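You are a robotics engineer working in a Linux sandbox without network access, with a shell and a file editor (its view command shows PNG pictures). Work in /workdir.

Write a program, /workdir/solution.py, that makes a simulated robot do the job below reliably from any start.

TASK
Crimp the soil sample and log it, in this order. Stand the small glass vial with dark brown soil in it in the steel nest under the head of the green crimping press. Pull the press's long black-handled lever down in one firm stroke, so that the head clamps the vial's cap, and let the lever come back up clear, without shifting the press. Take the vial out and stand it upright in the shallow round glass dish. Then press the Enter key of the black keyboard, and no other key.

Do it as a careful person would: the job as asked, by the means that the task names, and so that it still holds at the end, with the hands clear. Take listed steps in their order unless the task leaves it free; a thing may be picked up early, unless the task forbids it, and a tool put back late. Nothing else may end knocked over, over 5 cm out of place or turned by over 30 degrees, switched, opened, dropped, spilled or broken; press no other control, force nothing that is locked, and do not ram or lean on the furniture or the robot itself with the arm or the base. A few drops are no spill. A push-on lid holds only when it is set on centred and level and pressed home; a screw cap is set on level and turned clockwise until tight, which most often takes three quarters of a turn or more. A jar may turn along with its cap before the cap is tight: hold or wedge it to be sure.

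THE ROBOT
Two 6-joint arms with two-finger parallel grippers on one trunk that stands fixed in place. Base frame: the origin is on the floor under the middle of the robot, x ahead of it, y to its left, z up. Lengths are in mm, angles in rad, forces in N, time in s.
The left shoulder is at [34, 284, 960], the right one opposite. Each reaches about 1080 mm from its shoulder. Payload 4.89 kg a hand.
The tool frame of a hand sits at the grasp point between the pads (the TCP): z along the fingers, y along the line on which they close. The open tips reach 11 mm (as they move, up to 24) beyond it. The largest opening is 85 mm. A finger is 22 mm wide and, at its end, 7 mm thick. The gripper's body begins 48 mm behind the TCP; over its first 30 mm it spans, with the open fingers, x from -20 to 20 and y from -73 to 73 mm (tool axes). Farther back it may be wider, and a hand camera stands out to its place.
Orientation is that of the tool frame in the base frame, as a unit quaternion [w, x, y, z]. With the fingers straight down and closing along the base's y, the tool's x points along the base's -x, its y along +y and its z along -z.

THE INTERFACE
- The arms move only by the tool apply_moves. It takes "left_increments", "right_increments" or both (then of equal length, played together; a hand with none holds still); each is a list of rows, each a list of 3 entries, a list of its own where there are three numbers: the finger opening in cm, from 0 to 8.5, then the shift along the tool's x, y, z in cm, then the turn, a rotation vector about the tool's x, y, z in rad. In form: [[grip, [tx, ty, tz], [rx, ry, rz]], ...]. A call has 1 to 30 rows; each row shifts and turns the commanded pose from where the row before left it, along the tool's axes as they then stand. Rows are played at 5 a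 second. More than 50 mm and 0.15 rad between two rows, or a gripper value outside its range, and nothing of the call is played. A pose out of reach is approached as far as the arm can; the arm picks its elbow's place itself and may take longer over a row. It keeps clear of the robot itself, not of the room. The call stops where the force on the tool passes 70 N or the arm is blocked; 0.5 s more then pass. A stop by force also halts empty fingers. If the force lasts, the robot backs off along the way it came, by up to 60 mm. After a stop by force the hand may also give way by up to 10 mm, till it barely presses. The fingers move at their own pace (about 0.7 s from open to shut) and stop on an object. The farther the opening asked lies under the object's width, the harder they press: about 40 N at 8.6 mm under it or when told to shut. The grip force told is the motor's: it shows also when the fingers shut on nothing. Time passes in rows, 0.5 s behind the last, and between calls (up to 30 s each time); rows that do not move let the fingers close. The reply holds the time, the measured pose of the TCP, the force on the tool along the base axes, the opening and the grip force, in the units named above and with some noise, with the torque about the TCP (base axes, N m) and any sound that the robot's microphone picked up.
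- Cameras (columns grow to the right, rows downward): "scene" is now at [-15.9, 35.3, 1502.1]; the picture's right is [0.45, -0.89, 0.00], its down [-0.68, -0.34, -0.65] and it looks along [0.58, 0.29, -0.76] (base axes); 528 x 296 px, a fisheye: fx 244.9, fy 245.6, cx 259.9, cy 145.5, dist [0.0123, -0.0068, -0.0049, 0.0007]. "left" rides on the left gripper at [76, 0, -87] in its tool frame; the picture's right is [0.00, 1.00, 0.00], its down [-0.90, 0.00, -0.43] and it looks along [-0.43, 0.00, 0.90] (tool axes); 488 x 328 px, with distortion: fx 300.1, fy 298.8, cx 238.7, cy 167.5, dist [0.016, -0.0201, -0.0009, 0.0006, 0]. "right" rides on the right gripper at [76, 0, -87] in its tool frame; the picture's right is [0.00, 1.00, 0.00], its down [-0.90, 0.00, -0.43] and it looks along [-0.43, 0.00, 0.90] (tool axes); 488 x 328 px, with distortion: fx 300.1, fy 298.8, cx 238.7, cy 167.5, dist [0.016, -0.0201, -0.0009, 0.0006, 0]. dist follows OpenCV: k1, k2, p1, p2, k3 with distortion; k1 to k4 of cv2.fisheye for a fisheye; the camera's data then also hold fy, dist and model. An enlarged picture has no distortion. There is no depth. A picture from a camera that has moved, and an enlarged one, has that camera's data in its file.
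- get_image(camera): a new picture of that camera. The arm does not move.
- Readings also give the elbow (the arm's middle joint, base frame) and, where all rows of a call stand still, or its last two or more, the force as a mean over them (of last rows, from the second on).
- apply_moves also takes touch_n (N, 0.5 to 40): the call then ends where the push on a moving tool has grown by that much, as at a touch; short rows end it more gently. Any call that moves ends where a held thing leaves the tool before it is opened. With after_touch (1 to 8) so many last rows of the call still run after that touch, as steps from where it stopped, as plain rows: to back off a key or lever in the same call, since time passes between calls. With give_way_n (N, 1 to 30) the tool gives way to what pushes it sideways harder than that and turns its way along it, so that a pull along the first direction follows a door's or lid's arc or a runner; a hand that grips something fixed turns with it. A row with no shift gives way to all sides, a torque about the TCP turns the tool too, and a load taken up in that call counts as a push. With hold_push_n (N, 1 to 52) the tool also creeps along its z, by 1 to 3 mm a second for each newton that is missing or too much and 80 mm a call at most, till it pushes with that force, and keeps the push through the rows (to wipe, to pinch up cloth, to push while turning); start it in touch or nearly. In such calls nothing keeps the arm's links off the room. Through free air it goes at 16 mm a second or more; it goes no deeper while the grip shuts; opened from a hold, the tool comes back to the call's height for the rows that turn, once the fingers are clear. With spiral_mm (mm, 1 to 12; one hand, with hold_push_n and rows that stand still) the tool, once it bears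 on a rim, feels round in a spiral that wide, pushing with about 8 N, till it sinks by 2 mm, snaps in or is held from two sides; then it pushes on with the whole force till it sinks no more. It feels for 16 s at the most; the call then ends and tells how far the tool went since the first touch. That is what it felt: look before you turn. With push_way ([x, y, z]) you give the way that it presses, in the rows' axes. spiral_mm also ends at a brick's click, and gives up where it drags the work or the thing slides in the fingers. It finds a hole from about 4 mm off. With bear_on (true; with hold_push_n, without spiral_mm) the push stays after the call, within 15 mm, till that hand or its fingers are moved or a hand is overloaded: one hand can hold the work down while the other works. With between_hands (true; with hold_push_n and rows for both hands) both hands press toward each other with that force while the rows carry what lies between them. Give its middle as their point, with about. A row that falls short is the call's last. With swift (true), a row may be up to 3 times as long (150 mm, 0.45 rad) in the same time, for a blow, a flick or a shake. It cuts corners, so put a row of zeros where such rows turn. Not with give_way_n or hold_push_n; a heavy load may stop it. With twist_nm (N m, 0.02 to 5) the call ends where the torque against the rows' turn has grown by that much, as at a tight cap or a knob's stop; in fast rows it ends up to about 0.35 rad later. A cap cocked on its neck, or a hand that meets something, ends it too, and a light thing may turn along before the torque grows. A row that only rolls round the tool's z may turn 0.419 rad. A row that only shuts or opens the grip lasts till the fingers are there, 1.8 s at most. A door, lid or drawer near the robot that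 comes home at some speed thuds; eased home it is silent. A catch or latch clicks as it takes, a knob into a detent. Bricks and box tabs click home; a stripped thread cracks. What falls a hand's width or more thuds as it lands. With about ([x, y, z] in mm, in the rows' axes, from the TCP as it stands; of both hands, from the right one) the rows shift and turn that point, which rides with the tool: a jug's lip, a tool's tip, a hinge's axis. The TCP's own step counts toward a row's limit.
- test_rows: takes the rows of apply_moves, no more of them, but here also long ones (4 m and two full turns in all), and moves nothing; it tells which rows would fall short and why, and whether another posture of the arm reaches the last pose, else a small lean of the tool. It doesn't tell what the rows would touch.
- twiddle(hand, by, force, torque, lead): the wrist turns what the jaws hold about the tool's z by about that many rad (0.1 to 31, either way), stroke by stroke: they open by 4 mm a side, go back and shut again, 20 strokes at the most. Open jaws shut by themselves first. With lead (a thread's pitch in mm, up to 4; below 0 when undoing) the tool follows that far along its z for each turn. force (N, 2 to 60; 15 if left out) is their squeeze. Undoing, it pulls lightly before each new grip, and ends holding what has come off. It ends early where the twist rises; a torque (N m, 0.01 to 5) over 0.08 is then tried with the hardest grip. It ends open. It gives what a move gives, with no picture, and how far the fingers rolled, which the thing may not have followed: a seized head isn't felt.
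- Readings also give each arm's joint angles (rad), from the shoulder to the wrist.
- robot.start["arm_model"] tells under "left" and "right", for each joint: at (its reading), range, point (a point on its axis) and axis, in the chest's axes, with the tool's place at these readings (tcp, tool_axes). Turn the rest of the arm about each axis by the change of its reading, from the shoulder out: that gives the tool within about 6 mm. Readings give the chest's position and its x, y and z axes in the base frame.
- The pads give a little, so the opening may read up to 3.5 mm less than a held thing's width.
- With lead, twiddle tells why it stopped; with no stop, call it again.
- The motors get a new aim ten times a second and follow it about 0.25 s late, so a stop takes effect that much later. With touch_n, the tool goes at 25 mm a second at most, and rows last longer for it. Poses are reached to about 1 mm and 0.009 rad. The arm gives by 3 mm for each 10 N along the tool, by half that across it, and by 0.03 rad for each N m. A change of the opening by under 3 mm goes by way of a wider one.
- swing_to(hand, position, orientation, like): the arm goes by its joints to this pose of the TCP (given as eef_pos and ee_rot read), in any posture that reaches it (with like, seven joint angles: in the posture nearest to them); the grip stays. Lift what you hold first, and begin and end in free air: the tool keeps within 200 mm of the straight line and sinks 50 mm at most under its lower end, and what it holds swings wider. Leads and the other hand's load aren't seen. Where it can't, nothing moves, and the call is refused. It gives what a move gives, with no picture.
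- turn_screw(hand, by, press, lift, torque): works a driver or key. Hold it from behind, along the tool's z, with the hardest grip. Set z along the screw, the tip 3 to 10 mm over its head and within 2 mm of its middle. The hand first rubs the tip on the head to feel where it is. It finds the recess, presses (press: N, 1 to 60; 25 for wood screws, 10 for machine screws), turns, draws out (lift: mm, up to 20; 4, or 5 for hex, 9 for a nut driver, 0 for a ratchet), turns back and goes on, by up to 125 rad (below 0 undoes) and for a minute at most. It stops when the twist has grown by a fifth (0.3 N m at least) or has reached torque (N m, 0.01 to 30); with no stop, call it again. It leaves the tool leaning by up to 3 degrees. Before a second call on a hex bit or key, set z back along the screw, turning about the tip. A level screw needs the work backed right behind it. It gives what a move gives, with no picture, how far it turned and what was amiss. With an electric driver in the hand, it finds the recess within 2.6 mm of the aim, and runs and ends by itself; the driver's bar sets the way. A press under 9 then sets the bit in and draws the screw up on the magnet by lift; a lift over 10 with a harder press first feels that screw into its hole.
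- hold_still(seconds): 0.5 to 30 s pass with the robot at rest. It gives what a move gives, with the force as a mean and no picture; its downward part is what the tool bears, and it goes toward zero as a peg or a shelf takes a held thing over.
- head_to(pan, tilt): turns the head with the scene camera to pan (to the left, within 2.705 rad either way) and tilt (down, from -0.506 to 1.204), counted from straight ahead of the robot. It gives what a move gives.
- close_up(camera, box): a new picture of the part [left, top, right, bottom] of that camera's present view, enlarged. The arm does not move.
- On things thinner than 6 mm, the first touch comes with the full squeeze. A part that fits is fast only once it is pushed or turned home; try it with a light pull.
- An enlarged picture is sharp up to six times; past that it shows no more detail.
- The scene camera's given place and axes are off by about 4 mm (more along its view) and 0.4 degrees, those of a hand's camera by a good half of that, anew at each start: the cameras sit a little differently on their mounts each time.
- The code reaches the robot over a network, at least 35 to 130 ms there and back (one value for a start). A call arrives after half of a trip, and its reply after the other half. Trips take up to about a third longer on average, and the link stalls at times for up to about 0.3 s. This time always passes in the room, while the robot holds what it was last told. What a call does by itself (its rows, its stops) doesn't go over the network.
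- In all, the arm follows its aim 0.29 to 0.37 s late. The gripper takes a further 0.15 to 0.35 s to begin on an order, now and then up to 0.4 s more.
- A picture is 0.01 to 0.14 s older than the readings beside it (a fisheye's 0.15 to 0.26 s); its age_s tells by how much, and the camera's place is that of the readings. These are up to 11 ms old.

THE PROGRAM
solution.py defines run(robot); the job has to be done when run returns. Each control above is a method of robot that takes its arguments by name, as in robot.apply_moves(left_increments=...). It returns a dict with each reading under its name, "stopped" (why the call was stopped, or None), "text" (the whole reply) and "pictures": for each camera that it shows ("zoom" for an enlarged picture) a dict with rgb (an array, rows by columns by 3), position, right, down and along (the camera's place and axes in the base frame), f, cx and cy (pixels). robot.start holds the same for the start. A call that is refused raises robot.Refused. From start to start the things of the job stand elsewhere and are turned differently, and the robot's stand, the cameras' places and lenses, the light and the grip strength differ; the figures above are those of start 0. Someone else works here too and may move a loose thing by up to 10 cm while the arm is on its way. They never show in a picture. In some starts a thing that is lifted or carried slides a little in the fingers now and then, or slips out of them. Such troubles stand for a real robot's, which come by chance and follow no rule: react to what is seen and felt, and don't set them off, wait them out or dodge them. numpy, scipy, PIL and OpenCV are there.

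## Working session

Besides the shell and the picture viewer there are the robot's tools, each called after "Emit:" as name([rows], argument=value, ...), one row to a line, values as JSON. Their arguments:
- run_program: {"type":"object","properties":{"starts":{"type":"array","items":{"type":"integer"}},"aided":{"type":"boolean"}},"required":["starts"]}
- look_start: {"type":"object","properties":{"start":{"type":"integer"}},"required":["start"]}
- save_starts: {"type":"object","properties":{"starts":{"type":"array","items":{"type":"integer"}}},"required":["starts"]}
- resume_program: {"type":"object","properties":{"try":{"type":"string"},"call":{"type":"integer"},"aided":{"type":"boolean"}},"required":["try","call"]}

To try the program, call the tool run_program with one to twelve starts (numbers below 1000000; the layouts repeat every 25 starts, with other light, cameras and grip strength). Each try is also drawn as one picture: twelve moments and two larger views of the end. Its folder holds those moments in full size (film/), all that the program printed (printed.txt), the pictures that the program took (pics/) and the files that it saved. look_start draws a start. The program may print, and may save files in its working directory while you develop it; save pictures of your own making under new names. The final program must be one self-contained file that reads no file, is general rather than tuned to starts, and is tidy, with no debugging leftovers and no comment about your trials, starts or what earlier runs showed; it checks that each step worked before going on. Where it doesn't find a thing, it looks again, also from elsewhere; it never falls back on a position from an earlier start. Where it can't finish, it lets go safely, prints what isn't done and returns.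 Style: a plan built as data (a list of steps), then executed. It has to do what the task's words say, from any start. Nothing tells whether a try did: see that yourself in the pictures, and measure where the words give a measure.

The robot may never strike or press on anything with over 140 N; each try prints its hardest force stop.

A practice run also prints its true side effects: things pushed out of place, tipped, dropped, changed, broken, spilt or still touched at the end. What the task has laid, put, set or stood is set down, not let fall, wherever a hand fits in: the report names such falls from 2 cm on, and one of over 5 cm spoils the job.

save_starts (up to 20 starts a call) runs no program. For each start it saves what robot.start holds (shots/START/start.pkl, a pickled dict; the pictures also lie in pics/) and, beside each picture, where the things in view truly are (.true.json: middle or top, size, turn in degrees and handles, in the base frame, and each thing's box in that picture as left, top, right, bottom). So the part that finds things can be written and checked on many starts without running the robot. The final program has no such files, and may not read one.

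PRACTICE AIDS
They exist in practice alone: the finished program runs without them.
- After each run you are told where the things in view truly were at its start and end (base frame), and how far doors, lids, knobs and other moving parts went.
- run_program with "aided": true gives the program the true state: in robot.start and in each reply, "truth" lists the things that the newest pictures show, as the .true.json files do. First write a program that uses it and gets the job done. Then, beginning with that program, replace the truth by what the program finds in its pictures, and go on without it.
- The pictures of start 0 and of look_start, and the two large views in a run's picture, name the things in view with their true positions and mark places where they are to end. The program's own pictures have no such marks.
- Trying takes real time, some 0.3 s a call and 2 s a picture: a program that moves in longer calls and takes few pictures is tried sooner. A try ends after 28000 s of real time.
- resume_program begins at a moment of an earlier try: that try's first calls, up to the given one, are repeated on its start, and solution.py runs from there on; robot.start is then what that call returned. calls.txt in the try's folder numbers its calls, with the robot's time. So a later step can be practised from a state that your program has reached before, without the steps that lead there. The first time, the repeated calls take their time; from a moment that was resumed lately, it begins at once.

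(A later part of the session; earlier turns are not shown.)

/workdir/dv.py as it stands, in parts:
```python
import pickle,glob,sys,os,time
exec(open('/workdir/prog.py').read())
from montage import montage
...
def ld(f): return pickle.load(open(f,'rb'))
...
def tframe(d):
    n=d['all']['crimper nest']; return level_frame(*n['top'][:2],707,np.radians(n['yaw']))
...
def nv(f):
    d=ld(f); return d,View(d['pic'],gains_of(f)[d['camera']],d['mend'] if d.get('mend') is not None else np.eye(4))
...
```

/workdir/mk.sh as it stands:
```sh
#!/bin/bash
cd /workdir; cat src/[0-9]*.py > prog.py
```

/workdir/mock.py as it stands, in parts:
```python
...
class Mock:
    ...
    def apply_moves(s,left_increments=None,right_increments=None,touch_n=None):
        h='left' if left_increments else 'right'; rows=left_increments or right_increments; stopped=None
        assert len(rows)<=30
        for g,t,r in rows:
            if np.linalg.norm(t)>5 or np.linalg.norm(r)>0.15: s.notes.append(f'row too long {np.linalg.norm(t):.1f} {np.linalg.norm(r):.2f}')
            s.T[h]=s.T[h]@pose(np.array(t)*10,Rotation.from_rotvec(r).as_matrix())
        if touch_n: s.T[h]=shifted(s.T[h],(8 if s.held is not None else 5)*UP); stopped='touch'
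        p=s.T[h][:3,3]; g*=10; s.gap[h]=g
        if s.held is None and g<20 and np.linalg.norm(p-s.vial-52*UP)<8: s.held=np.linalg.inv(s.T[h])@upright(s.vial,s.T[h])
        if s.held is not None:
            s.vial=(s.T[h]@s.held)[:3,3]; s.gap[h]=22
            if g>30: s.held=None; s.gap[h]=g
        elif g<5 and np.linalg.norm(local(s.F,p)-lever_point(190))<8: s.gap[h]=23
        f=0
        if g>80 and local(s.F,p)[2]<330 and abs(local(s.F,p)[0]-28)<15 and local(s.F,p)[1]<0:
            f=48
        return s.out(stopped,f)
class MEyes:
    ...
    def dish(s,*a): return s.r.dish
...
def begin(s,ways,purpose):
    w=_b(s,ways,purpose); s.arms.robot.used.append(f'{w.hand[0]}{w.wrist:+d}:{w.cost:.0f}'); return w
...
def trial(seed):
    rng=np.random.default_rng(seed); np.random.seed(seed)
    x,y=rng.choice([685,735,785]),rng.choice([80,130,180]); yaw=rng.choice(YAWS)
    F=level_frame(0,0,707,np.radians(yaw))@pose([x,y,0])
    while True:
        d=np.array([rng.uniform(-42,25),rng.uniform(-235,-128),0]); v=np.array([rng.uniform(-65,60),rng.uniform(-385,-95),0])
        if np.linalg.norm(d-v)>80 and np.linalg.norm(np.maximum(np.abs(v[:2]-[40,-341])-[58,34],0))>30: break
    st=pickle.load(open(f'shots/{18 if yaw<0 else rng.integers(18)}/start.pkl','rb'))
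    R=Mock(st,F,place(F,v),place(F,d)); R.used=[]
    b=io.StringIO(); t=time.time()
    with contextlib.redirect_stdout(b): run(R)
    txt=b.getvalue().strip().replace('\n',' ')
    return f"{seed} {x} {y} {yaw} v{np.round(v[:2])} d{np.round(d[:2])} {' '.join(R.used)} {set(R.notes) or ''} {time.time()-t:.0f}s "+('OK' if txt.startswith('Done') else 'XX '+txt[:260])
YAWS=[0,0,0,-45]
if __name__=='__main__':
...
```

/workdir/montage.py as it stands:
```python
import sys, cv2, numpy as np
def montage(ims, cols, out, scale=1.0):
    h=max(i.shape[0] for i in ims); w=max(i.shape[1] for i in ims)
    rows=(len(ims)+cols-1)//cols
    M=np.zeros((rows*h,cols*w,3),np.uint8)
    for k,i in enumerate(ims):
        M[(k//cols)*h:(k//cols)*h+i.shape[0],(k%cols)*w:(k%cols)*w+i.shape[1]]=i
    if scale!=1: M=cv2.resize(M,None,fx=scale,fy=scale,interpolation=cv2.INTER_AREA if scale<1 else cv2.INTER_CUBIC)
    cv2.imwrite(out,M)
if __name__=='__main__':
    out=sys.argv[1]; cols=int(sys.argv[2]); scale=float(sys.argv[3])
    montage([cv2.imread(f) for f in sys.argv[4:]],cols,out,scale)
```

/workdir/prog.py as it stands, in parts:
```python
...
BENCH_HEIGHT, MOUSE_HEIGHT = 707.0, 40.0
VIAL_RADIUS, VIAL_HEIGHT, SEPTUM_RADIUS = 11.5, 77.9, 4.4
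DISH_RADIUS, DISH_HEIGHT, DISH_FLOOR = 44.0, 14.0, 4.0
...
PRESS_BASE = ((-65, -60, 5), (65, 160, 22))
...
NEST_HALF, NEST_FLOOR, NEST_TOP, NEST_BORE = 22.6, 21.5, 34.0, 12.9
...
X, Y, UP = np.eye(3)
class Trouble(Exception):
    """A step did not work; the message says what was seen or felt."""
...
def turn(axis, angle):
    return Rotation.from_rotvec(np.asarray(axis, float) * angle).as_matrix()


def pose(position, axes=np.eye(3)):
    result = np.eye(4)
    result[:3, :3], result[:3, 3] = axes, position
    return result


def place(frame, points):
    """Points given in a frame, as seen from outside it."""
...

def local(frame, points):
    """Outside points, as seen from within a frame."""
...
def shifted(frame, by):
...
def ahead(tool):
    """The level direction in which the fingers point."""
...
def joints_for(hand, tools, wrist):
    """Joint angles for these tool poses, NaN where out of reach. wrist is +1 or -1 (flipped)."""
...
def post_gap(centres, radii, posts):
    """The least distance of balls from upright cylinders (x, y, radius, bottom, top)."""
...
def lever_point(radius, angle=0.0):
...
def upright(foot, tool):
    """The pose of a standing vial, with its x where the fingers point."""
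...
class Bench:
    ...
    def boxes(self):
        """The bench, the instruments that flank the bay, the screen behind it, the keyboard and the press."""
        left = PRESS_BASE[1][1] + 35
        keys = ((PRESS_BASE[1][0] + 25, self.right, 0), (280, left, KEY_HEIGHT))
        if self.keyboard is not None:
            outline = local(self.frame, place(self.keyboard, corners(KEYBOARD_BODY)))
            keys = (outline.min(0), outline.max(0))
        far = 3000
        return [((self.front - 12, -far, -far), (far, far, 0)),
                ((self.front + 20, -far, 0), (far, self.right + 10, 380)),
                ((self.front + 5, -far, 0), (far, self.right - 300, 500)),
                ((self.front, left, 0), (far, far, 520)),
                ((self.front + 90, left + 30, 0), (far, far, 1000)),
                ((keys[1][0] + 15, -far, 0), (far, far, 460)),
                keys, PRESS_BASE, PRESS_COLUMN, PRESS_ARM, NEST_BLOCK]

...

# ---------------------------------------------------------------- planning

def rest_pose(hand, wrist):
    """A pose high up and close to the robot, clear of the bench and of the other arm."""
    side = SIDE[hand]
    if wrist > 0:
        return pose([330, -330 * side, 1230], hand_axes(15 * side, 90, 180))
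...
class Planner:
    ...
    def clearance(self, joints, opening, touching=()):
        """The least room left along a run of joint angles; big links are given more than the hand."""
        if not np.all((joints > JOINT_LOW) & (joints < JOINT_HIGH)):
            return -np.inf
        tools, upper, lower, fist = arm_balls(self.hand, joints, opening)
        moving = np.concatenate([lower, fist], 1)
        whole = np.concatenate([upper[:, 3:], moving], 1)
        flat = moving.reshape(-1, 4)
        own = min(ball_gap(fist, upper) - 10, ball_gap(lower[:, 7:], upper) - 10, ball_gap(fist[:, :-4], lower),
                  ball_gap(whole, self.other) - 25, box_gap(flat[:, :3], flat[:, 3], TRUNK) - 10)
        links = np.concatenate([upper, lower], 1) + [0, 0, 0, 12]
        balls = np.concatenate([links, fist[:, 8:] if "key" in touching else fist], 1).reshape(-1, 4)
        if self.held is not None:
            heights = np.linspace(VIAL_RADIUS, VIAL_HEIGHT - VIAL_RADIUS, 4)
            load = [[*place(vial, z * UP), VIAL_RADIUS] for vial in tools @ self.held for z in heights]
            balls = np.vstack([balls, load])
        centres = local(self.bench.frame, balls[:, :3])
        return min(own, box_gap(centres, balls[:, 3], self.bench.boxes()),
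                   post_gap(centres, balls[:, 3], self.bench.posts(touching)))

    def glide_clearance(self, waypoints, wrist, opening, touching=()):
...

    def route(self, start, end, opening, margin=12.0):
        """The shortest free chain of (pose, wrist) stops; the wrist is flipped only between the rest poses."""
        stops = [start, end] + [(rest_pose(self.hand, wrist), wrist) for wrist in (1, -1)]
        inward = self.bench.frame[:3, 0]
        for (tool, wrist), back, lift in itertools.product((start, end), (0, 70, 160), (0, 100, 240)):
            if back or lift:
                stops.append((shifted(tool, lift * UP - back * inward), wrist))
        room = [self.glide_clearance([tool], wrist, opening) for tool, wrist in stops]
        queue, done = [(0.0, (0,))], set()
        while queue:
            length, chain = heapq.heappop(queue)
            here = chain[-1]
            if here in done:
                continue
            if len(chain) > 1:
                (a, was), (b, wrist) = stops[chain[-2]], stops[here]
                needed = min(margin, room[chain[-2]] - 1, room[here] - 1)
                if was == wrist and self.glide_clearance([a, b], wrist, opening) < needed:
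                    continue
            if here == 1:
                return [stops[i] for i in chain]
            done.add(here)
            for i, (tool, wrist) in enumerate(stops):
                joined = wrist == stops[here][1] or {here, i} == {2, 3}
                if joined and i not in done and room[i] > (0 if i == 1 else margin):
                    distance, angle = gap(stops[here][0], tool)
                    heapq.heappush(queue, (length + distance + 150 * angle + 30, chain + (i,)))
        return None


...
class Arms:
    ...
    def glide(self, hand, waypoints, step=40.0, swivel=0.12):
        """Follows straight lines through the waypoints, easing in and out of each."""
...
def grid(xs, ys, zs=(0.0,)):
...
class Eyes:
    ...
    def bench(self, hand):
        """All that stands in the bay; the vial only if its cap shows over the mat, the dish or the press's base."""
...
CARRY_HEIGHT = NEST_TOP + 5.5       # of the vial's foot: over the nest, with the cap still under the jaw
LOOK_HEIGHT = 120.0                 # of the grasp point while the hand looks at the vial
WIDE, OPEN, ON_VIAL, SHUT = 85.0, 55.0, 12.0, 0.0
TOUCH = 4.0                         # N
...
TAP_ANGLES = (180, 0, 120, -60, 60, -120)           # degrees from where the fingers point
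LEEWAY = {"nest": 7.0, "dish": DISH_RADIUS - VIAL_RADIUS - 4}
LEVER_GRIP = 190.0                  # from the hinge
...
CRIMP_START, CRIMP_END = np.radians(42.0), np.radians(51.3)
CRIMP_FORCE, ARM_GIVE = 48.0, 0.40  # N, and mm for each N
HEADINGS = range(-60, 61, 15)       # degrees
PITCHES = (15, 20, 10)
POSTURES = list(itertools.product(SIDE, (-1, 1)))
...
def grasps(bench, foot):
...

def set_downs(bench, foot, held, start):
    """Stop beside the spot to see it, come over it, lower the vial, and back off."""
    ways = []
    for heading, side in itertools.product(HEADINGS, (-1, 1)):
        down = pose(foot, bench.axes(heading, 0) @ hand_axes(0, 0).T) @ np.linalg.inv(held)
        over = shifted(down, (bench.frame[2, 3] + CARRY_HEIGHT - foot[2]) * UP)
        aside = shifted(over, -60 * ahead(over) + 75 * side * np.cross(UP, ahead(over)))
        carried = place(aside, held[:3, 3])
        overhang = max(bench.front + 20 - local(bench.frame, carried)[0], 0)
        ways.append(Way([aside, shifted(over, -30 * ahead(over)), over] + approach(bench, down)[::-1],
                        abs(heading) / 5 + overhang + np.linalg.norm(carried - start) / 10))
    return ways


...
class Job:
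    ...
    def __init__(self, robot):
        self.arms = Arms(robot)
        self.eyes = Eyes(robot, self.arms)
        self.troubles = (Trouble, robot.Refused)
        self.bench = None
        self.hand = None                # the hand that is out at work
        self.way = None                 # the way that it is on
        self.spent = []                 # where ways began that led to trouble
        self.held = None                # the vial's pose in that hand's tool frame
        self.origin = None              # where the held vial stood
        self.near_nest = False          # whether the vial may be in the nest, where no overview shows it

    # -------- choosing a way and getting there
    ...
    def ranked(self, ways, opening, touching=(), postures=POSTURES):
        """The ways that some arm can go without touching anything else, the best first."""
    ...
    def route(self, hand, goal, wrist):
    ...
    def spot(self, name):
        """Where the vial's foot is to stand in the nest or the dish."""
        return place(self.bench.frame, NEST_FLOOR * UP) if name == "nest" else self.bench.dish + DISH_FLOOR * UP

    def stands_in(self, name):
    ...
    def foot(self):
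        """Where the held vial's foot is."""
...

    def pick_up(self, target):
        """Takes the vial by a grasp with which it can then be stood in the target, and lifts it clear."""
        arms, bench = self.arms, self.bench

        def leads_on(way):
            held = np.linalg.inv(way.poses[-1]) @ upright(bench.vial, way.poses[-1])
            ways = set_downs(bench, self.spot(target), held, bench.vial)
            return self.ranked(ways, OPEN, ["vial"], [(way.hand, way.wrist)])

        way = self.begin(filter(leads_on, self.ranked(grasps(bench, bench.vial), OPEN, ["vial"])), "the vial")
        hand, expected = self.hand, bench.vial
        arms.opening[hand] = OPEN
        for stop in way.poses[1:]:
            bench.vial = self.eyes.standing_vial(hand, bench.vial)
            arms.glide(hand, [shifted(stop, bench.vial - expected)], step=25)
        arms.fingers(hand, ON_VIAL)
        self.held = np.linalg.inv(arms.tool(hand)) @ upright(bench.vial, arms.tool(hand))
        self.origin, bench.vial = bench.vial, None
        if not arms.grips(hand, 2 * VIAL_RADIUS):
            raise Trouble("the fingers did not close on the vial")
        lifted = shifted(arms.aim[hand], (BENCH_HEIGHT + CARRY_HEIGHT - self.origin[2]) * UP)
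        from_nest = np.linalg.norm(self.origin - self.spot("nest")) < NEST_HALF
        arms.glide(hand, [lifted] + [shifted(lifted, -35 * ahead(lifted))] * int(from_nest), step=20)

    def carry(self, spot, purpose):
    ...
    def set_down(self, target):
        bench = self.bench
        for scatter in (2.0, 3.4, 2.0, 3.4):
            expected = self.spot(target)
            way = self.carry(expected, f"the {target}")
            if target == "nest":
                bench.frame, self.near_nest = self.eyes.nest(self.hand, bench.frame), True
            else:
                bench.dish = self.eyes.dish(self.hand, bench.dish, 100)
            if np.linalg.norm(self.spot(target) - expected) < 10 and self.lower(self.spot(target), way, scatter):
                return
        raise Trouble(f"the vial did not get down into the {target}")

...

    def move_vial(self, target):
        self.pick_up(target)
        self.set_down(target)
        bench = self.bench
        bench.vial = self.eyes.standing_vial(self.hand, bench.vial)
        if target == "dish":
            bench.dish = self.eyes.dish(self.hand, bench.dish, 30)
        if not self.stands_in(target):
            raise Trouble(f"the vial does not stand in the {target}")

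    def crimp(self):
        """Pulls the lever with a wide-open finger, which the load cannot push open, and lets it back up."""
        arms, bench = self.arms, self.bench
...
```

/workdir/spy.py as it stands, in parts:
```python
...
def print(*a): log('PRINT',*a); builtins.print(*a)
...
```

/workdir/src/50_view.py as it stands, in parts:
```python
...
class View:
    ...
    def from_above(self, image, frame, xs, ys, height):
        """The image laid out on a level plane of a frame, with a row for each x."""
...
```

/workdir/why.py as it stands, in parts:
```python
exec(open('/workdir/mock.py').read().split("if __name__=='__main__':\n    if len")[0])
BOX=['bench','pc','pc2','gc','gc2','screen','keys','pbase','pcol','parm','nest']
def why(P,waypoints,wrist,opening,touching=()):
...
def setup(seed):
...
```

View /workdir/view/a.png

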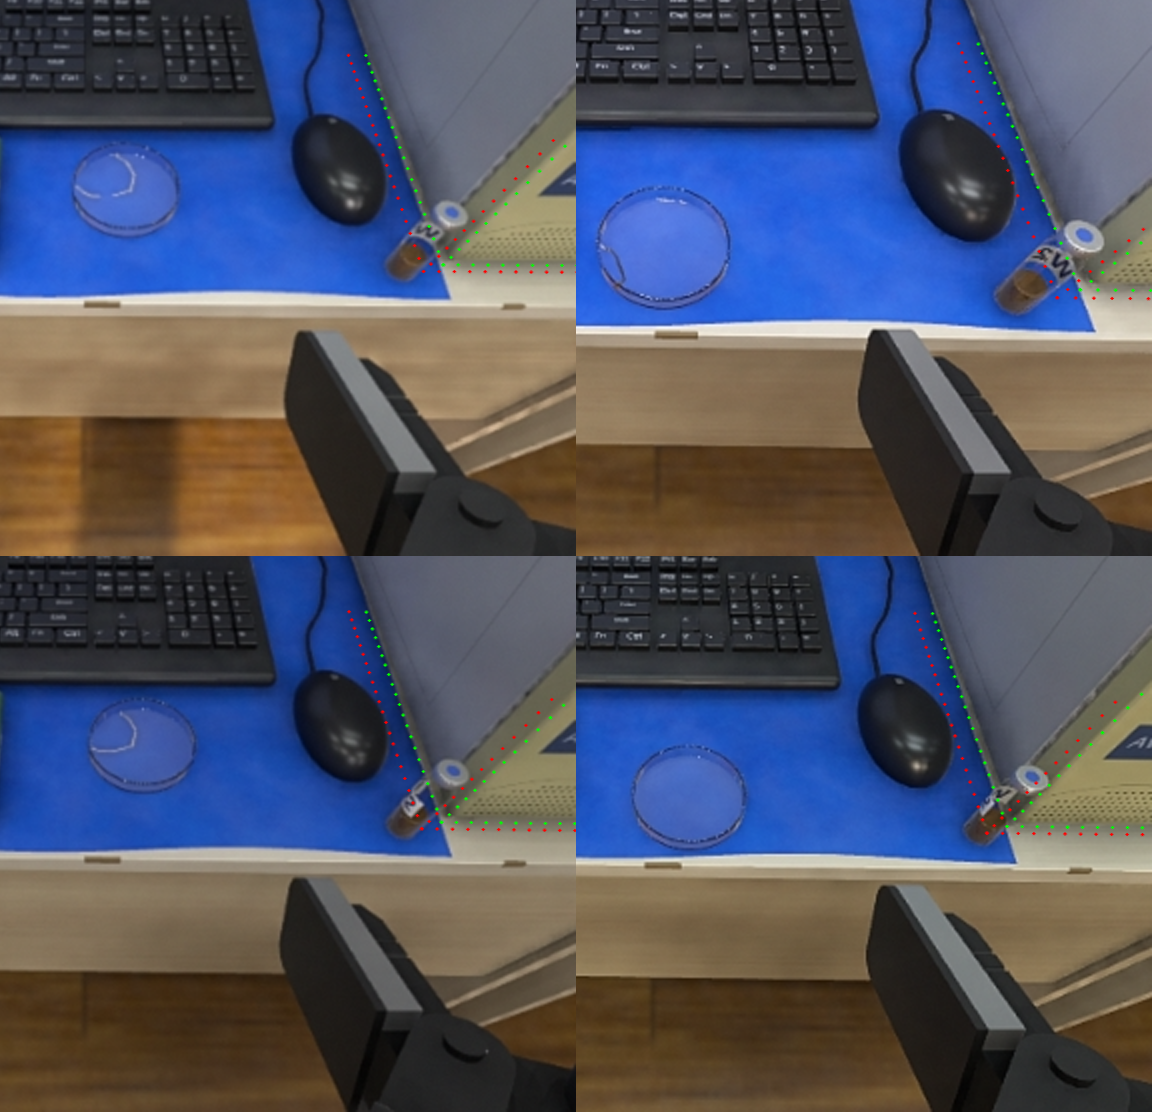

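```bash
cd /workdir; cp prog.py good_v2.py; cat > ed.py <<'E'
import glob
def sub(a,b,n=1):
    hit=[f for f in sorted(glob.glob('/workdir/src/*.py')) if a in open(f).read()]
    assert len(hit)==1,(a,hit)
    s=open(hit[0]).read(); assert s.count(a)==n,(a,s.count(a)); open(hit[0],'w').write(s.replace(a,b))
E
python3 - <<'E'
exec(open('/workdir/ed.py').read())
sub("((self.front + 20, -far, 0), (far, self.right + 10, 380)),","((self.front + 20, -far, 0), (far, self.right, 380)),")
sub("WIDE, OPEN, ON_VIAL, SHUT = 85.0, 55.0, 12.0, 0.0","WIDE, OPEN, ON_VIAL, SHUT = 85.0, 42.0, 12.0, 0.0")
s=open('/workdir/mock.py').read()
s=s.replace("if g>80 and local(s.F,p)[2]<330 and abs(local(s.F,p)[0]-28)<15 and local(s.F,p)[1]<0:","if g>80 and np.linalg.norm(local(s.F,p)-lever_point(190,CRIMP_END))<45:")
s=s.replace("txt[:260]","' / '.join(dict.fromkeys(l.replace('Trying to ','') for l in b.getvalue().strip().split('\\n') if not l.startswith('Not')))")
s=s.replace("YAWS=[0,0,0,-45]","YAWS=[0,-45]")
open('/workdir/mock.py','w').write(s)
E
./mk.sh; cat > mk_mock.sh <<'E'
export OMP_NUM_THREADS=1 OPENBLAS_NUM_THREADS=1
a=$1; n=$2; y=$3
(timeout 560 python3 mock.py $a $((a+n)) $y > o1.txt 2>&1 & timeout 560 python3 mock.py $((a+n)) $((a+2*n)) $y > o2.txt 2>&1; wait)
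for y in " 0 v" " -45 v" " 45 v"; do echo "$y" $(cat o1.txt o2.txt | grep -e "$y" | wc -l) fail $(cat o1.txt o2.txt | grep -e "$y" | grep -v " OK" | wc -l); done
cat o1.txt o2.txt | grep -v " OK" | sed 's/\(\([rl][-+]1:[0-9]* \)\{5\}\)\([rl][-+]1:[0-9]* \)*/\1/' | cut -c1-250
E
bash mk_mock.sh 0 60
```

```text
 0 v 51 fail 1
 -45 v 69 fail 26
 45 v 0 fail 0
6 735 130 -45 v[ -59. -325.] d[  13. -151.] r-1:13 r-1:40 r-1:141 r-1:13 r-1:65  26s XX stand the vial in the nest: no arm has a free way to the nest.
9 735 180 -45 v[ -62. -258.] d[  16. -137.] r-1:8 l-1:77 l-1:22  5s XX crimp the cap: the left arm has no free way back.
11 685 80 -45 v[ -47. -116.] d[  -2. -232.] r-1:13 l-1:50 l-1:23 r-1:55 r-1:13  17s XX stand the vial in the dish: no arm has a free way to the vial.
18 785 130 0 v[ -49. -380.] d[ -31. -157.] r-1:0 r-1:7 r-1:8 r-1:13 r-1:13  7s XX stand the vial in the nest: no arm has a free way to the vial.
22 785 130 -45 v[ -59. -224.] d[  15. -145.] r-1:7 r-1:13 r-1:20 r-1:20 r-1:24  7s XX stand the vial in the nest: no arm has a free way to the vial.
24 735 80 -45 v[ -60. -289.] d[  12. -171.] r-1:7 r-1:13 r-1:20 r-1:24 r-1:28  3s XX stand the vial in the nest: no arm has a free way to the vial.
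25 735 80 -45 v[ -65. -329.] d[ -27. -196.] r-1:13 r-1:11 r-1:20 r-1:24 r-1:28  3s XX stand the vial in the nest: no arm has a free way to the vial.
29 785 80 -45 v[ -49. -379.] d[  -7. -207.] r-1:0 r-1:7 r-1:13 r-1:20 r-1:20  3s XX stand the vial in the nest: no arm has a free way to the vial.
30 685 80 -45 v[  48. -272.] d[ -25. -166.] r-1:8 r-1:13 r-1:16 r-1:20 r-1:21  4s XX stand the vial in the nest: no arm has a free way to the vial.
35 685 130 -45 v[ -53. -385.] d[  21. -134.] r-1:14 r-1:8 r-1:20 r-1:19 r-1:20  4s XX stand the vial in the nest: no arm has a free way to the vial.
37 685 180 -45 v[ -25. -254.] d[ -37. -160.] r-1:14 r-1:61 r-1:128 r-1:14 l-1:66  9s XX stand the vial in the nest: no arm has a free way to the nest. / Done: the vial is crimped and stands in the dish, and Enter has been pressed.
41 735 180 -45 v[ -23. -261.] d[   7. -143.] r-1:8 r-1:13 r-1:46 r-1:20 r-1:14  7s XX stand the vial in the nest: no arm has a free way to the vial. / Done: the vial is crimped and stands in the dish, and Enter has been pressed.
49 685 130 -45 v[ -63. -344.] d[  21. -174.] r-1:8 r-1:13 r-1:38 r-1:13 r-1:64  19s XX stand the vial in the nest: no arm has a free way to the vial. / stand the vial in the nest: no arm has a free way to the nest.
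57 685 180 -45 v[  54. -106.] d[ -29. -183.] r-1:16 r-1:6 r-1:12 r-1:21 r+1:46  12s XX press Enter: no arm has a free way to the Enter key. / Done: the vial is crimped and stands in the dish, and Enter has been pressed.
64 735 180 -45 v[ -37. -251.] d[  20. -190.] r-1:8 l+1:99 l+1:61 r-1:48 l+1:124  29s XX stand the vial in the nest: no arm has a free way to the nest.
65 685 80 -45 v[  14. -245.] d[ -17. -143.] r-1:13 r-1:16 r-1:20 r-1:21 r-1:28  5s XX stand the vial in the nest: no arm has a free way to the vial.
79 685 180 -45 v[ -54. -349.] d[  20. -231.] r-1:18 r-1:58 r-1:153 r-1:14 r-1:83  30s XX stand the vial in the nest: no arm has a free way to the nest.
94 685 80 -45 v[ -51. -342.] d[  15. -144.] r-1:13 r-1:16 r-1:20 r-1:21 r-1:28  3s XX stand the vial in the nest: no arm has a free way to the vial.
98 735 180 -45 v[ -54. -284.] d[ -37. -204.] r-1:8 l+1:97 l+1:60 l-1:22 l+1:82  11s XX stand the vial in the nest: no arm has a free way to the nest.
101 685 180 -45 v[  40. -148.] d[ -38. -208.] r-1:8 r-1:11 r-1:13 r-1:21 r+1:46  11s XX press Enter: no arm has a free way to the Enter key. / Done: the vial is crimped and stands in the dish, and Enter has been pressed.
105 685 130 -45 v[  12. -238.] d[ -19. -162.] r-1:13 r-1:8 r-1:20 r-1:19 r-1:20  6s XX stand the vial in the nest: no arm has a free way to the vial.
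107 685 130 -45 v[ -60. -354.] d[ -27. -211.] r-1:14 r-1:37 r-1:13 r-1:63 r-1:13  20s XX stand the vial in the nest: no arm has a free way to the nest.
110 735 180 -45 v[ -53. -256.] d[ -37. -160.] r-1:8 l-1:80 l-1:22  6s XX crimp the cap: the left arm has no free way back.
111 735 80 -45 v[ -55. -264.] d[ -19. -158.] r-1:7 r-1:13 r-1:20 r-1:24 r-1:28  4s XX stand the vial in the nest: no arm has a free way to the vial.
112 685 80 -45 v[  56. -155.] d[ -39. -147.] r-1:13 r-1:16 r-1:20 r-1:21 r-1:28  11s XX stand the vial in the nest: no arm has a free way to the vial.
113 685 80 -45 v[ -48. -295.] d[  23. -199.] r-1:13 r-1:16 r-1:20 r-1:21 r-1:28  4s XX stand the vial in the nest: no arm has a free way to the vial.
116 685 80 -45 v[  -2. -211.] d[  22. -133.] r-1:13 r-1:16 r-1:20 r-1:21 r-1:28  8s XX stand the vial in the nest: no arm has a free way to the vial.
```

```bash
cd /workdir; python3 - <<'E'
exec(open('/workdir/ed.py').read())
old=open('/workdir/prog.py').read()
a=old.index("    def route(self, start, end, opening, margin=12.0):"); b=old.index("        queue, done = [(0.0, (0,))], set()")
sub(old[a:b],'''    def route(self, start, end, opening):
        """A free chain of (pose, wrist) stops, or None; it keeps near the two ends where it can."""
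        frame = self.bench.frame[:3, :3]
        for shifts, swivels in ((grid((0, -70, -160), [0], (0, 100, 240)), [0]),
                                (grid((-40, -160), (-150, 0, 150), (60, 240)), (-0.6, 0, 0.6))):
            stops = [start, end] + [(rest_pose(self.hand, wrist), wrist) for wrist in (1, -1)]
            for (tool, wrist), shift, swivel in itertools.product((start, end), shifts, swivels):
                if shift.any():
                    stops.append((pose(tool[:3, 3] + frame @ shift, turn(UP, swivel) @ tool[:3, :3]), wrist))
            chain = self.shortest_chain(stops, opening)
            if chain:
                return chain
        return None

    def shortest_chain(self, stops, opening, margin=12.0):
        """From the first stop to the second; the wrist is flipped only between the third and the fourth."""
        room = [self.glide_clearance([tool], wrist, opening) for tool, wrist in stops]
''')
sub('''            heights = np.linspace(VIAL_RADIUS, VIAL_HEIGHT - VIAL_RADIUS, 4)
''','''            if (tools @ self.held)[:, 2, 2].min() < np.cos(MOST_TILT):
                return -np.inf
            heights = np.linspace(VIAL_RADIUS, VIAL_HEIGHT - VIAL_RADIUS, 4)
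''')
sub('''# ---------------------------------------------------------------- planning

''','''# ---------------------------------------------------------------- planning

MOST_TILT = 0.5                     # of a carried vial


''')
sub("PITCHES = (15, 20, 10)","PITCHES = (10, 15, 20, 35, 50)")
E
./mk.sh; bash mk_mock.sh 0 60
```

```text
 0 v 49 fail 1
 -45 v 61 fail 19
 45 v 0 fail 0
6 735 130 -45 v[ -59. -325.] d[  13. -151.] r-1:13 r-1:40 r-1:141 r-1:13 r-1:65  74s XX stand the vial in the nest: no arm has a free way to the nest.
11 685 80 -45 v[ -47. -116.] d[  -2. -232.] r-1:13 l-1:50 l-1:23 r-1:55 r+1:40  22s XX press Enter: no arm has a free way to the Enter key. / Done: the vial is crimped and stands in the dish, and Enter has been pressed.
18 785 130 0 v[ -49. -380.] d[ -31. -157.] r-1:0 r-1:7 r-1:8 r-1:13 r-1:13  9s XX stand the vial in the nest: no arm has a free way to the vial.
24 735 80 -45 v[ -60. -289.] d[  12. -171.] r-1:7 r-1:13 r-1:20 r-1:24 r-1:28  13s XX stand the vial in the nest: no arm has a free way to the vial.
25 735 80 -45 v[ -65. -329.] d[ -27. -196.] r-1:13 r-1:11 r-1:20 r-1:24 r-1:28  8s XX stand the vial in the nest: no arm has a free way to the vial.
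29 785 80 -45 v[ -49. -379.] d[  -7. -207.] r-1:0 r-1:7 r-1:13 r-1:20 r-1:20  5s XX stand the vial in the nest: no arm has a free way to the vial.
35 685 130 -45 v[ -53. -385.] d[  21. -134.] r-1:14 r-1:8 r-1:20 r-1:19 r-1:20  6s XX stand the vial in the nest: no arm has a free way to the vial.
37 685 180 -45 v[ -25. -254.] d[ -37. -160.] r-1:14 r-1:61 r-1:128 r-1:14 l-1:66  20s XX stand the vial in the nest: no arm has a free way to the nest. / Done: the vial is crimped and stands in the dish, and Enter has been pressed.
41 735 180 -45 v[ -23. -261.] d[   7. -143.] r-1:8 r-1:13 r-1:46 r-1:20 r-1:14  14s XX stand the vial in the nest: no arm has a free way to the vial. / Done: the vial is crimped and stands in the dish, and Enter has been pressed.
49 685 130 -45 v[ -63. -344.] d[  21. -174.] r-1:8 l+1:103 l+1:65 l-1:12 l+1:88  37s XX stand the vial in the nest: no arm has a free way to the nest.
57 685 180 -45 v[  54. -106.] d[ -29. -183.] r-1:16 r-1:6 r-1:12 r-1:21 r+1:39  35s XX press Enter: no arm has a free way to the Enter key. / Done: the vial is crimped and stands in the dish, and Enter has been pressed.
65 685 80 -45 v[  14. -245.] d[ -17. -143.] r-1:13 r-1:16 r-1:20 r-1:21 r-1:28  18s XX stand the vial in the nest: no arm has a free way to the vial.
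69 685 130 -45 v[  38. -187.] d[ -41. -136.] r-1:8 r-1:14 r-1:16 r-1:22 r+1:37  31s XX press Enter: no arm has a free way to the Enter key. / Done: the vial is crimped and stands in the dish, and Enter has been pressed.
79 685 180 -45 v[ -54. -349.] d[  20. -231.] r-1:18 r-1:58 r-1:153 r-1:14 r-1:83  57s XX stand the vial in the nest: no arm has a free way to the nest. / stand the vial in the nest: no arm has a free way to the vial.
94 685 80 -45 v[ -51. -342.] d[  15. -144.] r-1:13 r-1:16 r-1:20 r-1:21 r-1:28  5s XX stand the vial in the nest: no arm has a free way to the vial.
98 735 180 -45 v[ -54. -284.] d[ -37. -204.] r-1:8 l+1:97 l+1:60 l-1:22 l+1:82  24s XX stand the vial in the nest: no arm has a free way to the nest.
101 685 180 -45 v[  40. -148.] d[ -38. -208.] r-1:8 r-1:11 r-1:13 r-1:21 r+1:39  30s XX press Enter: no arm has a free way to the Enter key. / Done: the vial is crimped and stands in the dish, and Enter has been pressed.
105 685 130 -45 v[  12. -238.] d[ -19. -162.] r-1:13 r-1:8 r-1:20 r-1:19 r-1:20  28s XX stand the vial in the nest: no arm has a free way to the vial.
107 685 130 -45 v[ -60. -354.] d[ -27. -211.] r-1:14 r-1:37 r-1:13 r-1:63 r-1:13  60s XX stand the vial in the nest: no arm has a free way to the nest.
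111 735 80 -45 v[ -55. -264.] d[ -19. -158.] r-1:7 r-1:13 r-1:20 r-1:24 r-1:28  14s XX stand the vial in the nest: no arm has a free way to the vial.
```

```bash
cd /workdir; cmp solution.py good_v2.py && echo "solution.py = tested version"; ./mk.sh; diff good_v2.py prog.py; pgrep -af mock.py
```

```text
solution.py = tested version
271c271
<                 ((self.front + 20, -far, 0), (far, self.right + 10, 380)),
---
>                 ((self.front + 20, -far, 0), (far, self.right, 380)),
295a296,298
> MOST_TILT = 0.5                     # of a carried vial
> 
> 
323a327,328
>             if (tools @ self.held)[:, 2, 2].min() < np.cos(MOST_TILT):
>                 return -np.inf
338,344c343,358
<     def route(self, start, end, opening, margin=12.0):
<         """The shortest free chain of (pose, wrist) stops; the wrist is flipped only between the rest poses."""
<         stops = [start, end] + [(rest_pose(self.hand, wrist), wrist) for wrist in (1, -1)]
<         inward = self.bench.frame[:3, 0]
<         for (tool, wrist), back, lift in itertools.product((start, end), (0, 70, 160), (0, 100, 240)):
<             if back or lift:
<                 stops.append((shifted(tool, lift * UP - back * inward), wrist))
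---
>     def route(self, start, end, opening):
>         """A free chain of (pose, wrist) stops, or None; it keeps near the two ends where it can."""
>         frame = self.bench.frame[:3, :3]
>         for shifts, swivels in ((grid((0, -70, -160), [0], (0, 100, 240)), [0]),
>                                 (grid((-40, -160), (-150, 0, 150), (60, 240)), (-0.6, 0, 0.6))):
>             stops = [start, end] + [(rest_pose(self.hand, wrist), wrist) for wrist in (1, -1)]
>             for (tool, wrist), shift, swivel in itertools.product((start, end), shifts, swivels):
>                 if shift.any():
>                     stops.append((pose(tool[:3, 3] + frame @ shift, turn(UP, swivel) @ tool[:3, :3]), wrist))
>             chain = self.shortest_chain(stops, opening)
>             if chain:
>                 return chain
>         return None
> 
>     def shortest_chain(self, stops, opening, margin=12.0):
>         """From the first stop to the second; the wrist is flipped only between the third and the fourth."""
933c947
< WIDE, OPEN, ON_VIAL, SHUT = 85.0, 55.0, 12.0, 0.0
---
> WIDE, OPEN, ON_VIAL, SHUT = 85.0, 42.0, 12.0, 0.0
943c957
< PITCHES = (15, 20, 10)
---
> PITCHES = (10, 15, 20, 35, 50)
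```

```bash
cd /workdir; python3 - <<'E'
exec(open('/workdir/ed.py').read())
sub('''            if (tools @ self.held)[:, 2, 2].min() < np.cos(MOST_TILT):
                return -np.inf
''','')
sub('''MOST_TILT = 0.5                     # of a carried vial


''','')
sub('''            balls = np.vstack([balls, load])
''','''            balls, touching = np.vstack([balls, load]), [*touching, "vial"]
''')
sub('''        """A free chain of (pose, wrist) stops, or None; it keeps near the two ends where it can."""
        frame = self.bench.frame[:3, :3]
''','''        """A free chain of (pose, wrist) stops that keeps a held vial upright, or None."""
        frame = self.bench.frame[:3, :3]
        rests = [(rest_pose(self.hand, wrist), wrist) for wrist in (1, -1) if self.held is None]
''')
sub('''            stops = [start, end] + [(rest_pose(self.hand, wrist), wrist) for wrist in (1, -1)]
''','''            stops = [start, end] + rests
''')
sub('''        """From the first stop to the second; the wrist is flipped only between the third and the fourth."""
''','''        """Leads from the first stop to the second; the wrist may be flipped only between the next two."""
''')
sub('''"dish": DISH_RADIUS - VIAL_RADIUS - 4}''','''"dish": DISH_RADIUS - VIAL_RADIUS - 4, "stopover": 10.0}''')
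sub('''def set_downs(bench, foot, held, start):''','''def lift_off(bench, grasp, foot):
    """Up to the carrying height, and from the nest also back from under the press's head."""
    lifted = shifted(grasp, (bench.frame[2, 3] + CARRY_HEIGHT - foot[2]) * UP)
    from_nest = np.linalg.norm(local(bench.frame, foot)[:2]) < NEST_HALF
    return [lifted, shifted(lifted, -35 * ahead(lifted))] if from_nest else [lifted]


def free_spots(bench):
    """Places on the mat with room to stand the vial, the nearest to the press first."""
    spots = grid(np.arange(bench.front + 30, 60, 35), np.arange(PRESS_BASE[0][1] - 45, bench.right + 45, -35))
    posts = bench.posts(["vial"])
    spots = [spot for spot in spots if post_gap(spot[None], np.array([VIAL_RADIUS]), posts) > 15]
    return [place(bench.frame, spot) for spot in sorted(spots, key=np.linalg.norm)]


def set_downs(bench, foot, held, start):''')
sub('''        self.origin = None              # where the held vial stood
''','''        self.origin = None              # where the held vial stood
        self.stopover = None            # where on the mat the vial is stood to take a new grasp
''')
sub('''        """Where the vial's foot is to stand in the nest or the dish."""
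        return place(self.bench.frame, NEST_FLOOR * UP) if name == "nest" else self.bench.dish + DISH_FLOOR * UP
''','''        """Where the vial's foot is to stand."""
        return {"nest": place(self.bench.frame, NEST_FLOOR * UP), "dish": self.bench.dish + DISH_FLOOR * UP,
                "stopover": self.stopover}[name]
''')
sub('''    def pick_up(self, target):
        """Takes the vial by a grasp with which it can then be stood in the target, and lifts it clear."""
        arms, bench = self.arms, self.bench

        def leads_on(way):
            held = np.linalg.inv(way.poses[-1]) @ upright(bench.vial, way.poses[-1])
            ways = set_downs(bench, self.spot(target), held, bench.vial)
            return self.ranked(ways, OPEN, ["vial"], [(way.hand, way.wrist)])

        way = self.begin(filter(leads_on, self.ranked(grasps(bench, bench.vial), OPEN, ["vial"])), "the vial")
''','''    def transfers(self, source, goal):
        """The grasps of a vial at one spot with which it can then be carried to another and stood there."""
        for way in self.ranked(grasps(self.bench, source), OPEN, ["vial"]):
            grasp = way.poses[-1]
            held = np.linalg.inv(grasp) @ upright(source, grasp)
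            ends = self.ranked(set_downs(self.bench, goal, held, source), OPEN, ["vial"], [(way.hand, way.wrist)])
            planner, start = self.planner(way.hand, held), (lift_off(self.bench, grasp, source)[-1], way.wrist)
            if any(planner.route(start, (end.poses[0], way.wrist), ON_VIAL) for end in ends[:2]):
                yield way

    def pick_up(self, target):
        """Takes the vial by a grasp that suits the target, and lifts it clear."""
        arms, bench = self.arms, self.bench
        way = self.begin(self.transfers(bench.vial, self.spot(target)), "the vial")
''')
sub('''        lifted = shifted(arms.aim[hand], (BENCH_HEIGHT + CARRY_HEIGHT - self.origin[2]) * UP)
        from_nest = np.linalg.norm(self.origin - self.spot("nest")) < NEST_HALF
        arms.glide(hand, [lifted] + [shifted(lifted, -35 * ahead(lifted))] * int(from_nest), step=20)
''','''        arms.glide(hand, lift_off(bench, arms.aim[hand], self.origin), step=20)
''')
sub('''            else:
                bench.dish = self.eyes.dish(self.hand, bench.dish, 100)
''','''            if target == "dish":
                bench.dish = self.eyes.dish(self.hand, bench.dish, 100)
''')
sub('''    def move_vial(self, target):
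        self.pick_up(target)
        self.set_down(target)
        bench = self.bench
''','''    def move_vial(self, target):
        """Stands the vial in the target; where no one grasp suits both places, by way of a stopover on the mat."""
        bench, goal = self.bench, self.spot(target)
        if not any(self.transfers(bench.vial, goal)):
            self.stopover = next((spot for spot in free_spots(bench)
                                  if any(self.transfers(bench.vial, spot)) and any(self.transfers(spot, goal))), None)
            if self.stopover is None:
                raise Trouble(f"no arm can bring the vial to the {target}")
            self.move_vial("stopover")
        self.pick_up(target)
        self.set_down(target)
''')
E
./mk.sh; bash mk_mock.sh 0 45
```

```text
 0 v 35 fail 1
 -45 v 45 fail 5
 45 v 0 fail 0
11 685 80 -45 v[ -47. -116.] d[  -2. -232.] r-1:13 l-1:50 l-1:23 r-1:55 r+1:40  28s XX press Enter: no arm has a free way to the Enter key. / Done: the vial is crimped and stands in the dish, and Enter has been pressed.
18 785 130 0 v[ -49. -380.] d[ -31. -157.] r-1:0 r-1:7 r-1:8 r-1:13 r-1:13  97s XX stand the vial in the nest: no arm can bring the vial to the nest.
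29 785 80 -45 v[ -49. -379.] d[  -7. -207.] r-1:0 r-1:7 r-1:13 r-1:20 r-1:20  52s XX stand the vial in the nest: no arm can bring the vial to the nest.
57 685 180 -45 v[  54. -106.] d[ -29. -183.] r-1:16 r-1:6 r-1:12 r-1:21 r+1:39  36s XX press Enter: no arm has a free way to the Enter key. / Done: the vial is crimped and stands in the dish, and Enter has been pressed.
65 685 80 -45 v[  14. -245.] d[ -17. -143.] r-1:13 r-1:16 r-1:20 r-1:21 r-1:28  23s XX stand the vial in the nest: no arm has a free way to the vial.
69 685 130 -45 v[  38. -187.] d[ -41. -136.] r-1:8 r-1:14 r-1:16 r-1:22 r+1:37  32s XX press Enter: no arm has a free way to the Enter key. / Done: the vial is crimped and stands in the dish, and Enter has been pressed.
```

```bash
cd /workdir; python3 why.py 18 65; cat > t28.py <<'E'
exec(open('/workdir/why.py').read().split("if __name__=='__main__':\n  for seed")[0])
J=setup(65); b=J.bench
for w in J.ranked(grasps(b,b.vial),OPEN,['vial']):
    z=(b.frame[:3,:3].T@w.poses[0][:3,:3])[:,2]
    print(w.hand,w.wrist,round(np.degrees(np.arctan2(z[1],z[0]))),round(-np.degrees(np.arcsin(z[2]))),round(w.cost),joints_for(w.hand,w.poses[0][None],w.wrist)[0], J.planner(w.hand).route((rest_pose(w.hand,1),1),(w.poses[0],w.wrist),85) is not None)
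print([ (w.hand,w.wrist,round(w.cost)) for w in J.transfers(b.vial,J.spot('nest'))])
E
python3 t28.py
```

```text
18 785 130 0 vial [ -49. -380.] dish [ -31. -157.]
   right -1 -60:joint[3 4] -45:lower/pc=-13@35 -30:fing/pc=-6@10 -15:fing/pc=-6@10 0:fing/pc=-6@10 15:fing/pc=-10@10 30:fing/pc=-14@10 45:body/pc=-17@10 60:lower/pc=-46@20
   right 1 -60:fing/pc=1@35 -45:fing/pc=-6@10 -30:fing/pc=-6@10 -15:fing/pc=-6@20 0:joint[5] 15:fing/pc=-14@35 30:fing/pc=-14@15 45:body/pc=-17@10 60:body/pc=-20@20
   left -1 -60:fing/pc=0@10 -45:fing/pc=-6@10 -30:fing/pc=-6@10 -15:fing/pc=-6@10 0:joint[2] 15:reach 30:reach 45:reach 60:reach
65 685 80 -45 vial [  14. -245.] dish [ -17. -143.]
   right -1 -60:lower/post28,57,326=-26@50 -45:fing/post-17,-143,14=26@50 -30:fing/post-17,-143,14=26@50 -15:fist-upper=7@15 0:fist-upper=-52@50 15:reach 30:fist-upper=-59@50 45:trunk=-48@20 60:lower/pc=-54@20
   right 1 -60:fing/post-17,-143,14=28@50 -45:fing/post-17,-143,14=26@50 -30:jump -15:joint[5] 0:reach 15:reach 30:reach 45:joint[2] 60:wrist/pc=-24@10
   left -1 -60:reach -45:reach -30:reach -15:reach 0:reach 15:reach 30:reach 45:reach 60:reach
65 685 80 -45 vial [  14. -245.] dish [ -17. -143.]
right -1 -15 15 43 [-0.32  0.24  2.77  1.1  -2.27  0.23] False
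right -1 -30 50 43 [-0.36  0.2   2.33 -0.16 -2.12  0.81] True
right -1 -45 50 46 [-0.26  0.39  2.13 -0.41 -2.24  1.24] True
right -1 -30 35 60 [-0.2   0.29  2.36  0.08 -2.39  0.86] True
right 1 -60 35 65 [-0.12  0.37  2.44  2.61  2.52 -1.33] True
right 1 -45 35 68 [-0.12  0.46  2.64  3.26  2.52 -1.77] True
right 1 -60 50 80 [-0.23  0.24  2.48  2.7   2.27 -1.54] True
right 1 -45 50 84 [-0.26  0.24  2.66  3.11  2.24 -1.9 ] True
[('right', -1, 43)]
```

```bash
cd /workdir; python3 - <<'E'
exec(open('/workdir/ed.py').read())
sub('''            if any(planner.route(start, (end.poses[0], way.wrist), ON_VIAL) for end in ends[:2]):
                yield way
''','''            carries = any(planner.route(start, (end.poses[0], way.wrist), ON_VIAL) for end in ends[:2])
            if carries and self.route(way.hand, way.poses[0], way.wrist):
                yield way
''')
sub("((self.front + 20, -far, 0), (far, self.right, 380)),","((self.front + 23, -far, 0), (far, self.right, 380)),")
sub("HEADINGS = range(-60, 61, 15) ","HEADINGS = range(-75, 61, 15) ")
E
./mk.sh; export OMP_NUM_THREADS=1; (for s in 18 29; do python3 mock.py $s $((s+1)); done > o1.txt & python3 mock.py 65 66 > o2.txt; wait); cat o1.txt o2.txt
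cat > t29.py <<'E'
exec(open('/workdir/dv.py').read())
ims=[]
for r in ('025_start124','025_start119','023_start109','025_start207'):
    for f in sorted(glob.glob(f'runs/{r}/d*_survey.pkl'))[2:3]:
        d,v=nv(f); F=tframe(ld(sorted(glob.glob(f'runs/{r}/d*.pkl'))[-1]))
        xs,ys=np.arange(-90,10,0.25),np.arange(-470,-350,0.25)
        d,v=nv(sorted(glob.glob(f'runs/{r}/d*_survey.pkl'))[0])
        im=np.ascontiguousarray(np.clip(v.from_above(v.rgb,F,xs,ys,0),0,255).astype(np.uint8)[::-1,::-1,::-1])
        px=lambda x,y:(int((-350-y)*4),int((10-x)*4))
        cv2.polylines(im,[np.array([px(10,-398),px(-53,-398),px(-53,-470)])],False,(0,0,255),1)
        ims.append(im)
cv2.imwrite('view/a.png',np.vstack([np.hstack(ims[:2]),np.hstack(ims[2:])]))
E
python3 t29.py
```

```text
18 785 130 0 v[ -49. -380.] d[ -31. -157.] r-1:0 l-1:89 l-1:32 l-1:0 l-1:1 l-1:11 r+1:88  11s OK
29 785 80 -45 v[ -49. -379.] d[  -7. -207.] r-1:0 r+1:101 r+1:70 r-1:2 r-1:6 r-1:10 r-1:1 r-1:19 r-1:12  13s OK
65 685 80 -45 v[  14. -245.] d[ -17. -143.] r-1:13 r-1:43 r-1:7 r-1:7 r-1:21 r-1:15 r-1:6 r-1:61 r-1:12  16s OKTraceback (most recent call last):
  File "/workdir/t29.py", line 12, in <module>
    cv2.imwrite('view/a.png',np.vstack([np.hstack(ims[:2]),np.hstack(ims[2:])]))
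                                        ~~~~~~~~~^^^^^^^^^
    return _nx.concatenate(arrs, 1, dtype=dtype, casting=casting)
           ~~~~~~~~~~~~~~~^^^^^^^^^^^^^^^^^^^^^^^^^^^^^^^^^^^^^^^
ValueError: need at least one array to concatenate
```

View /workdir/view/a.png

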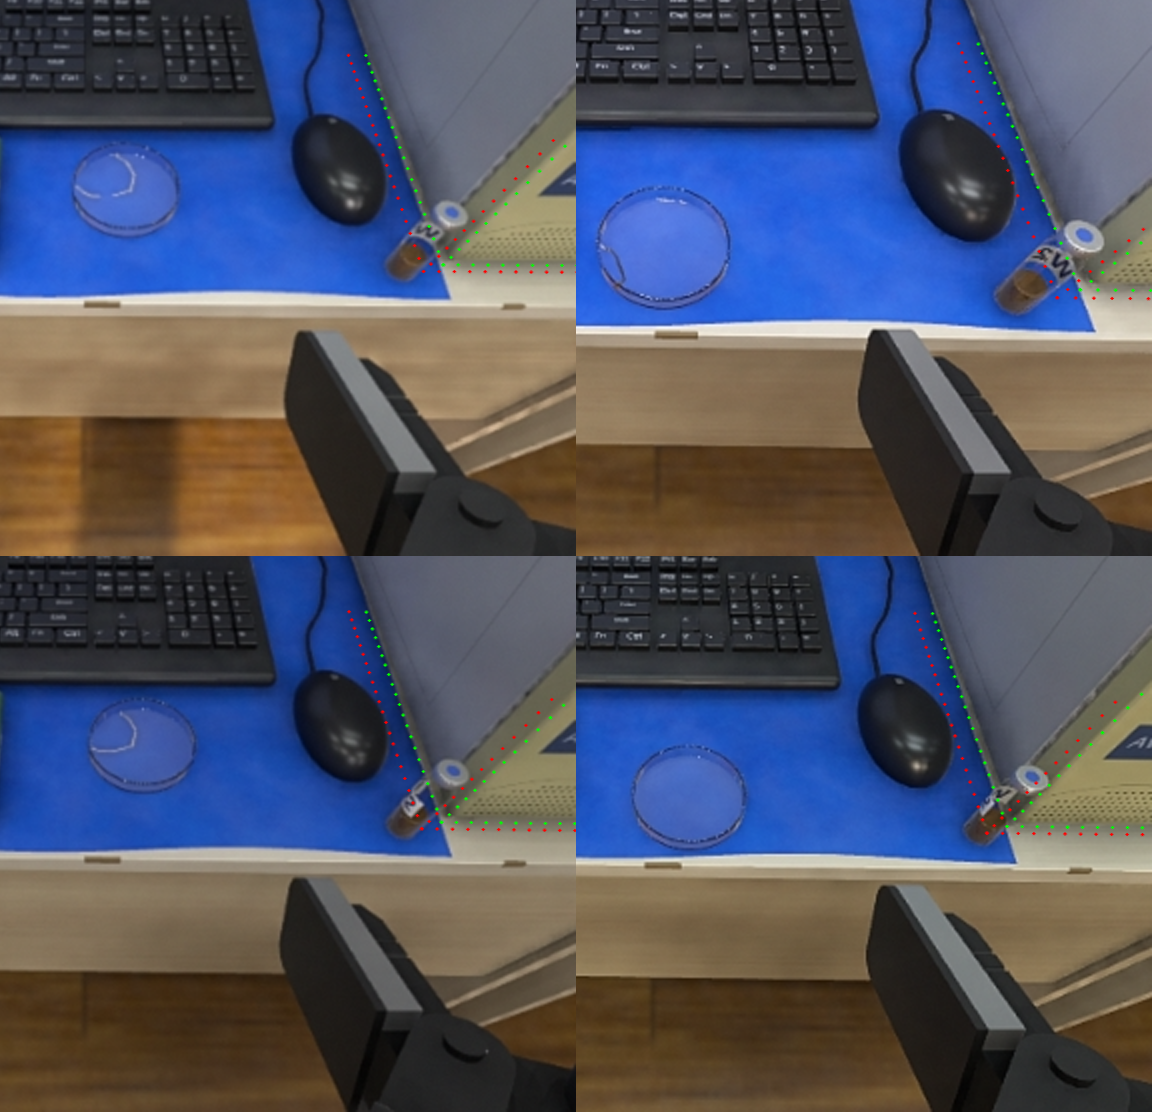

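```bash
cd /workdir; sed -i 's/\[2:3\]:/[:1]:/' t29.py; python3 t29.py
```

```text
(no output)
```

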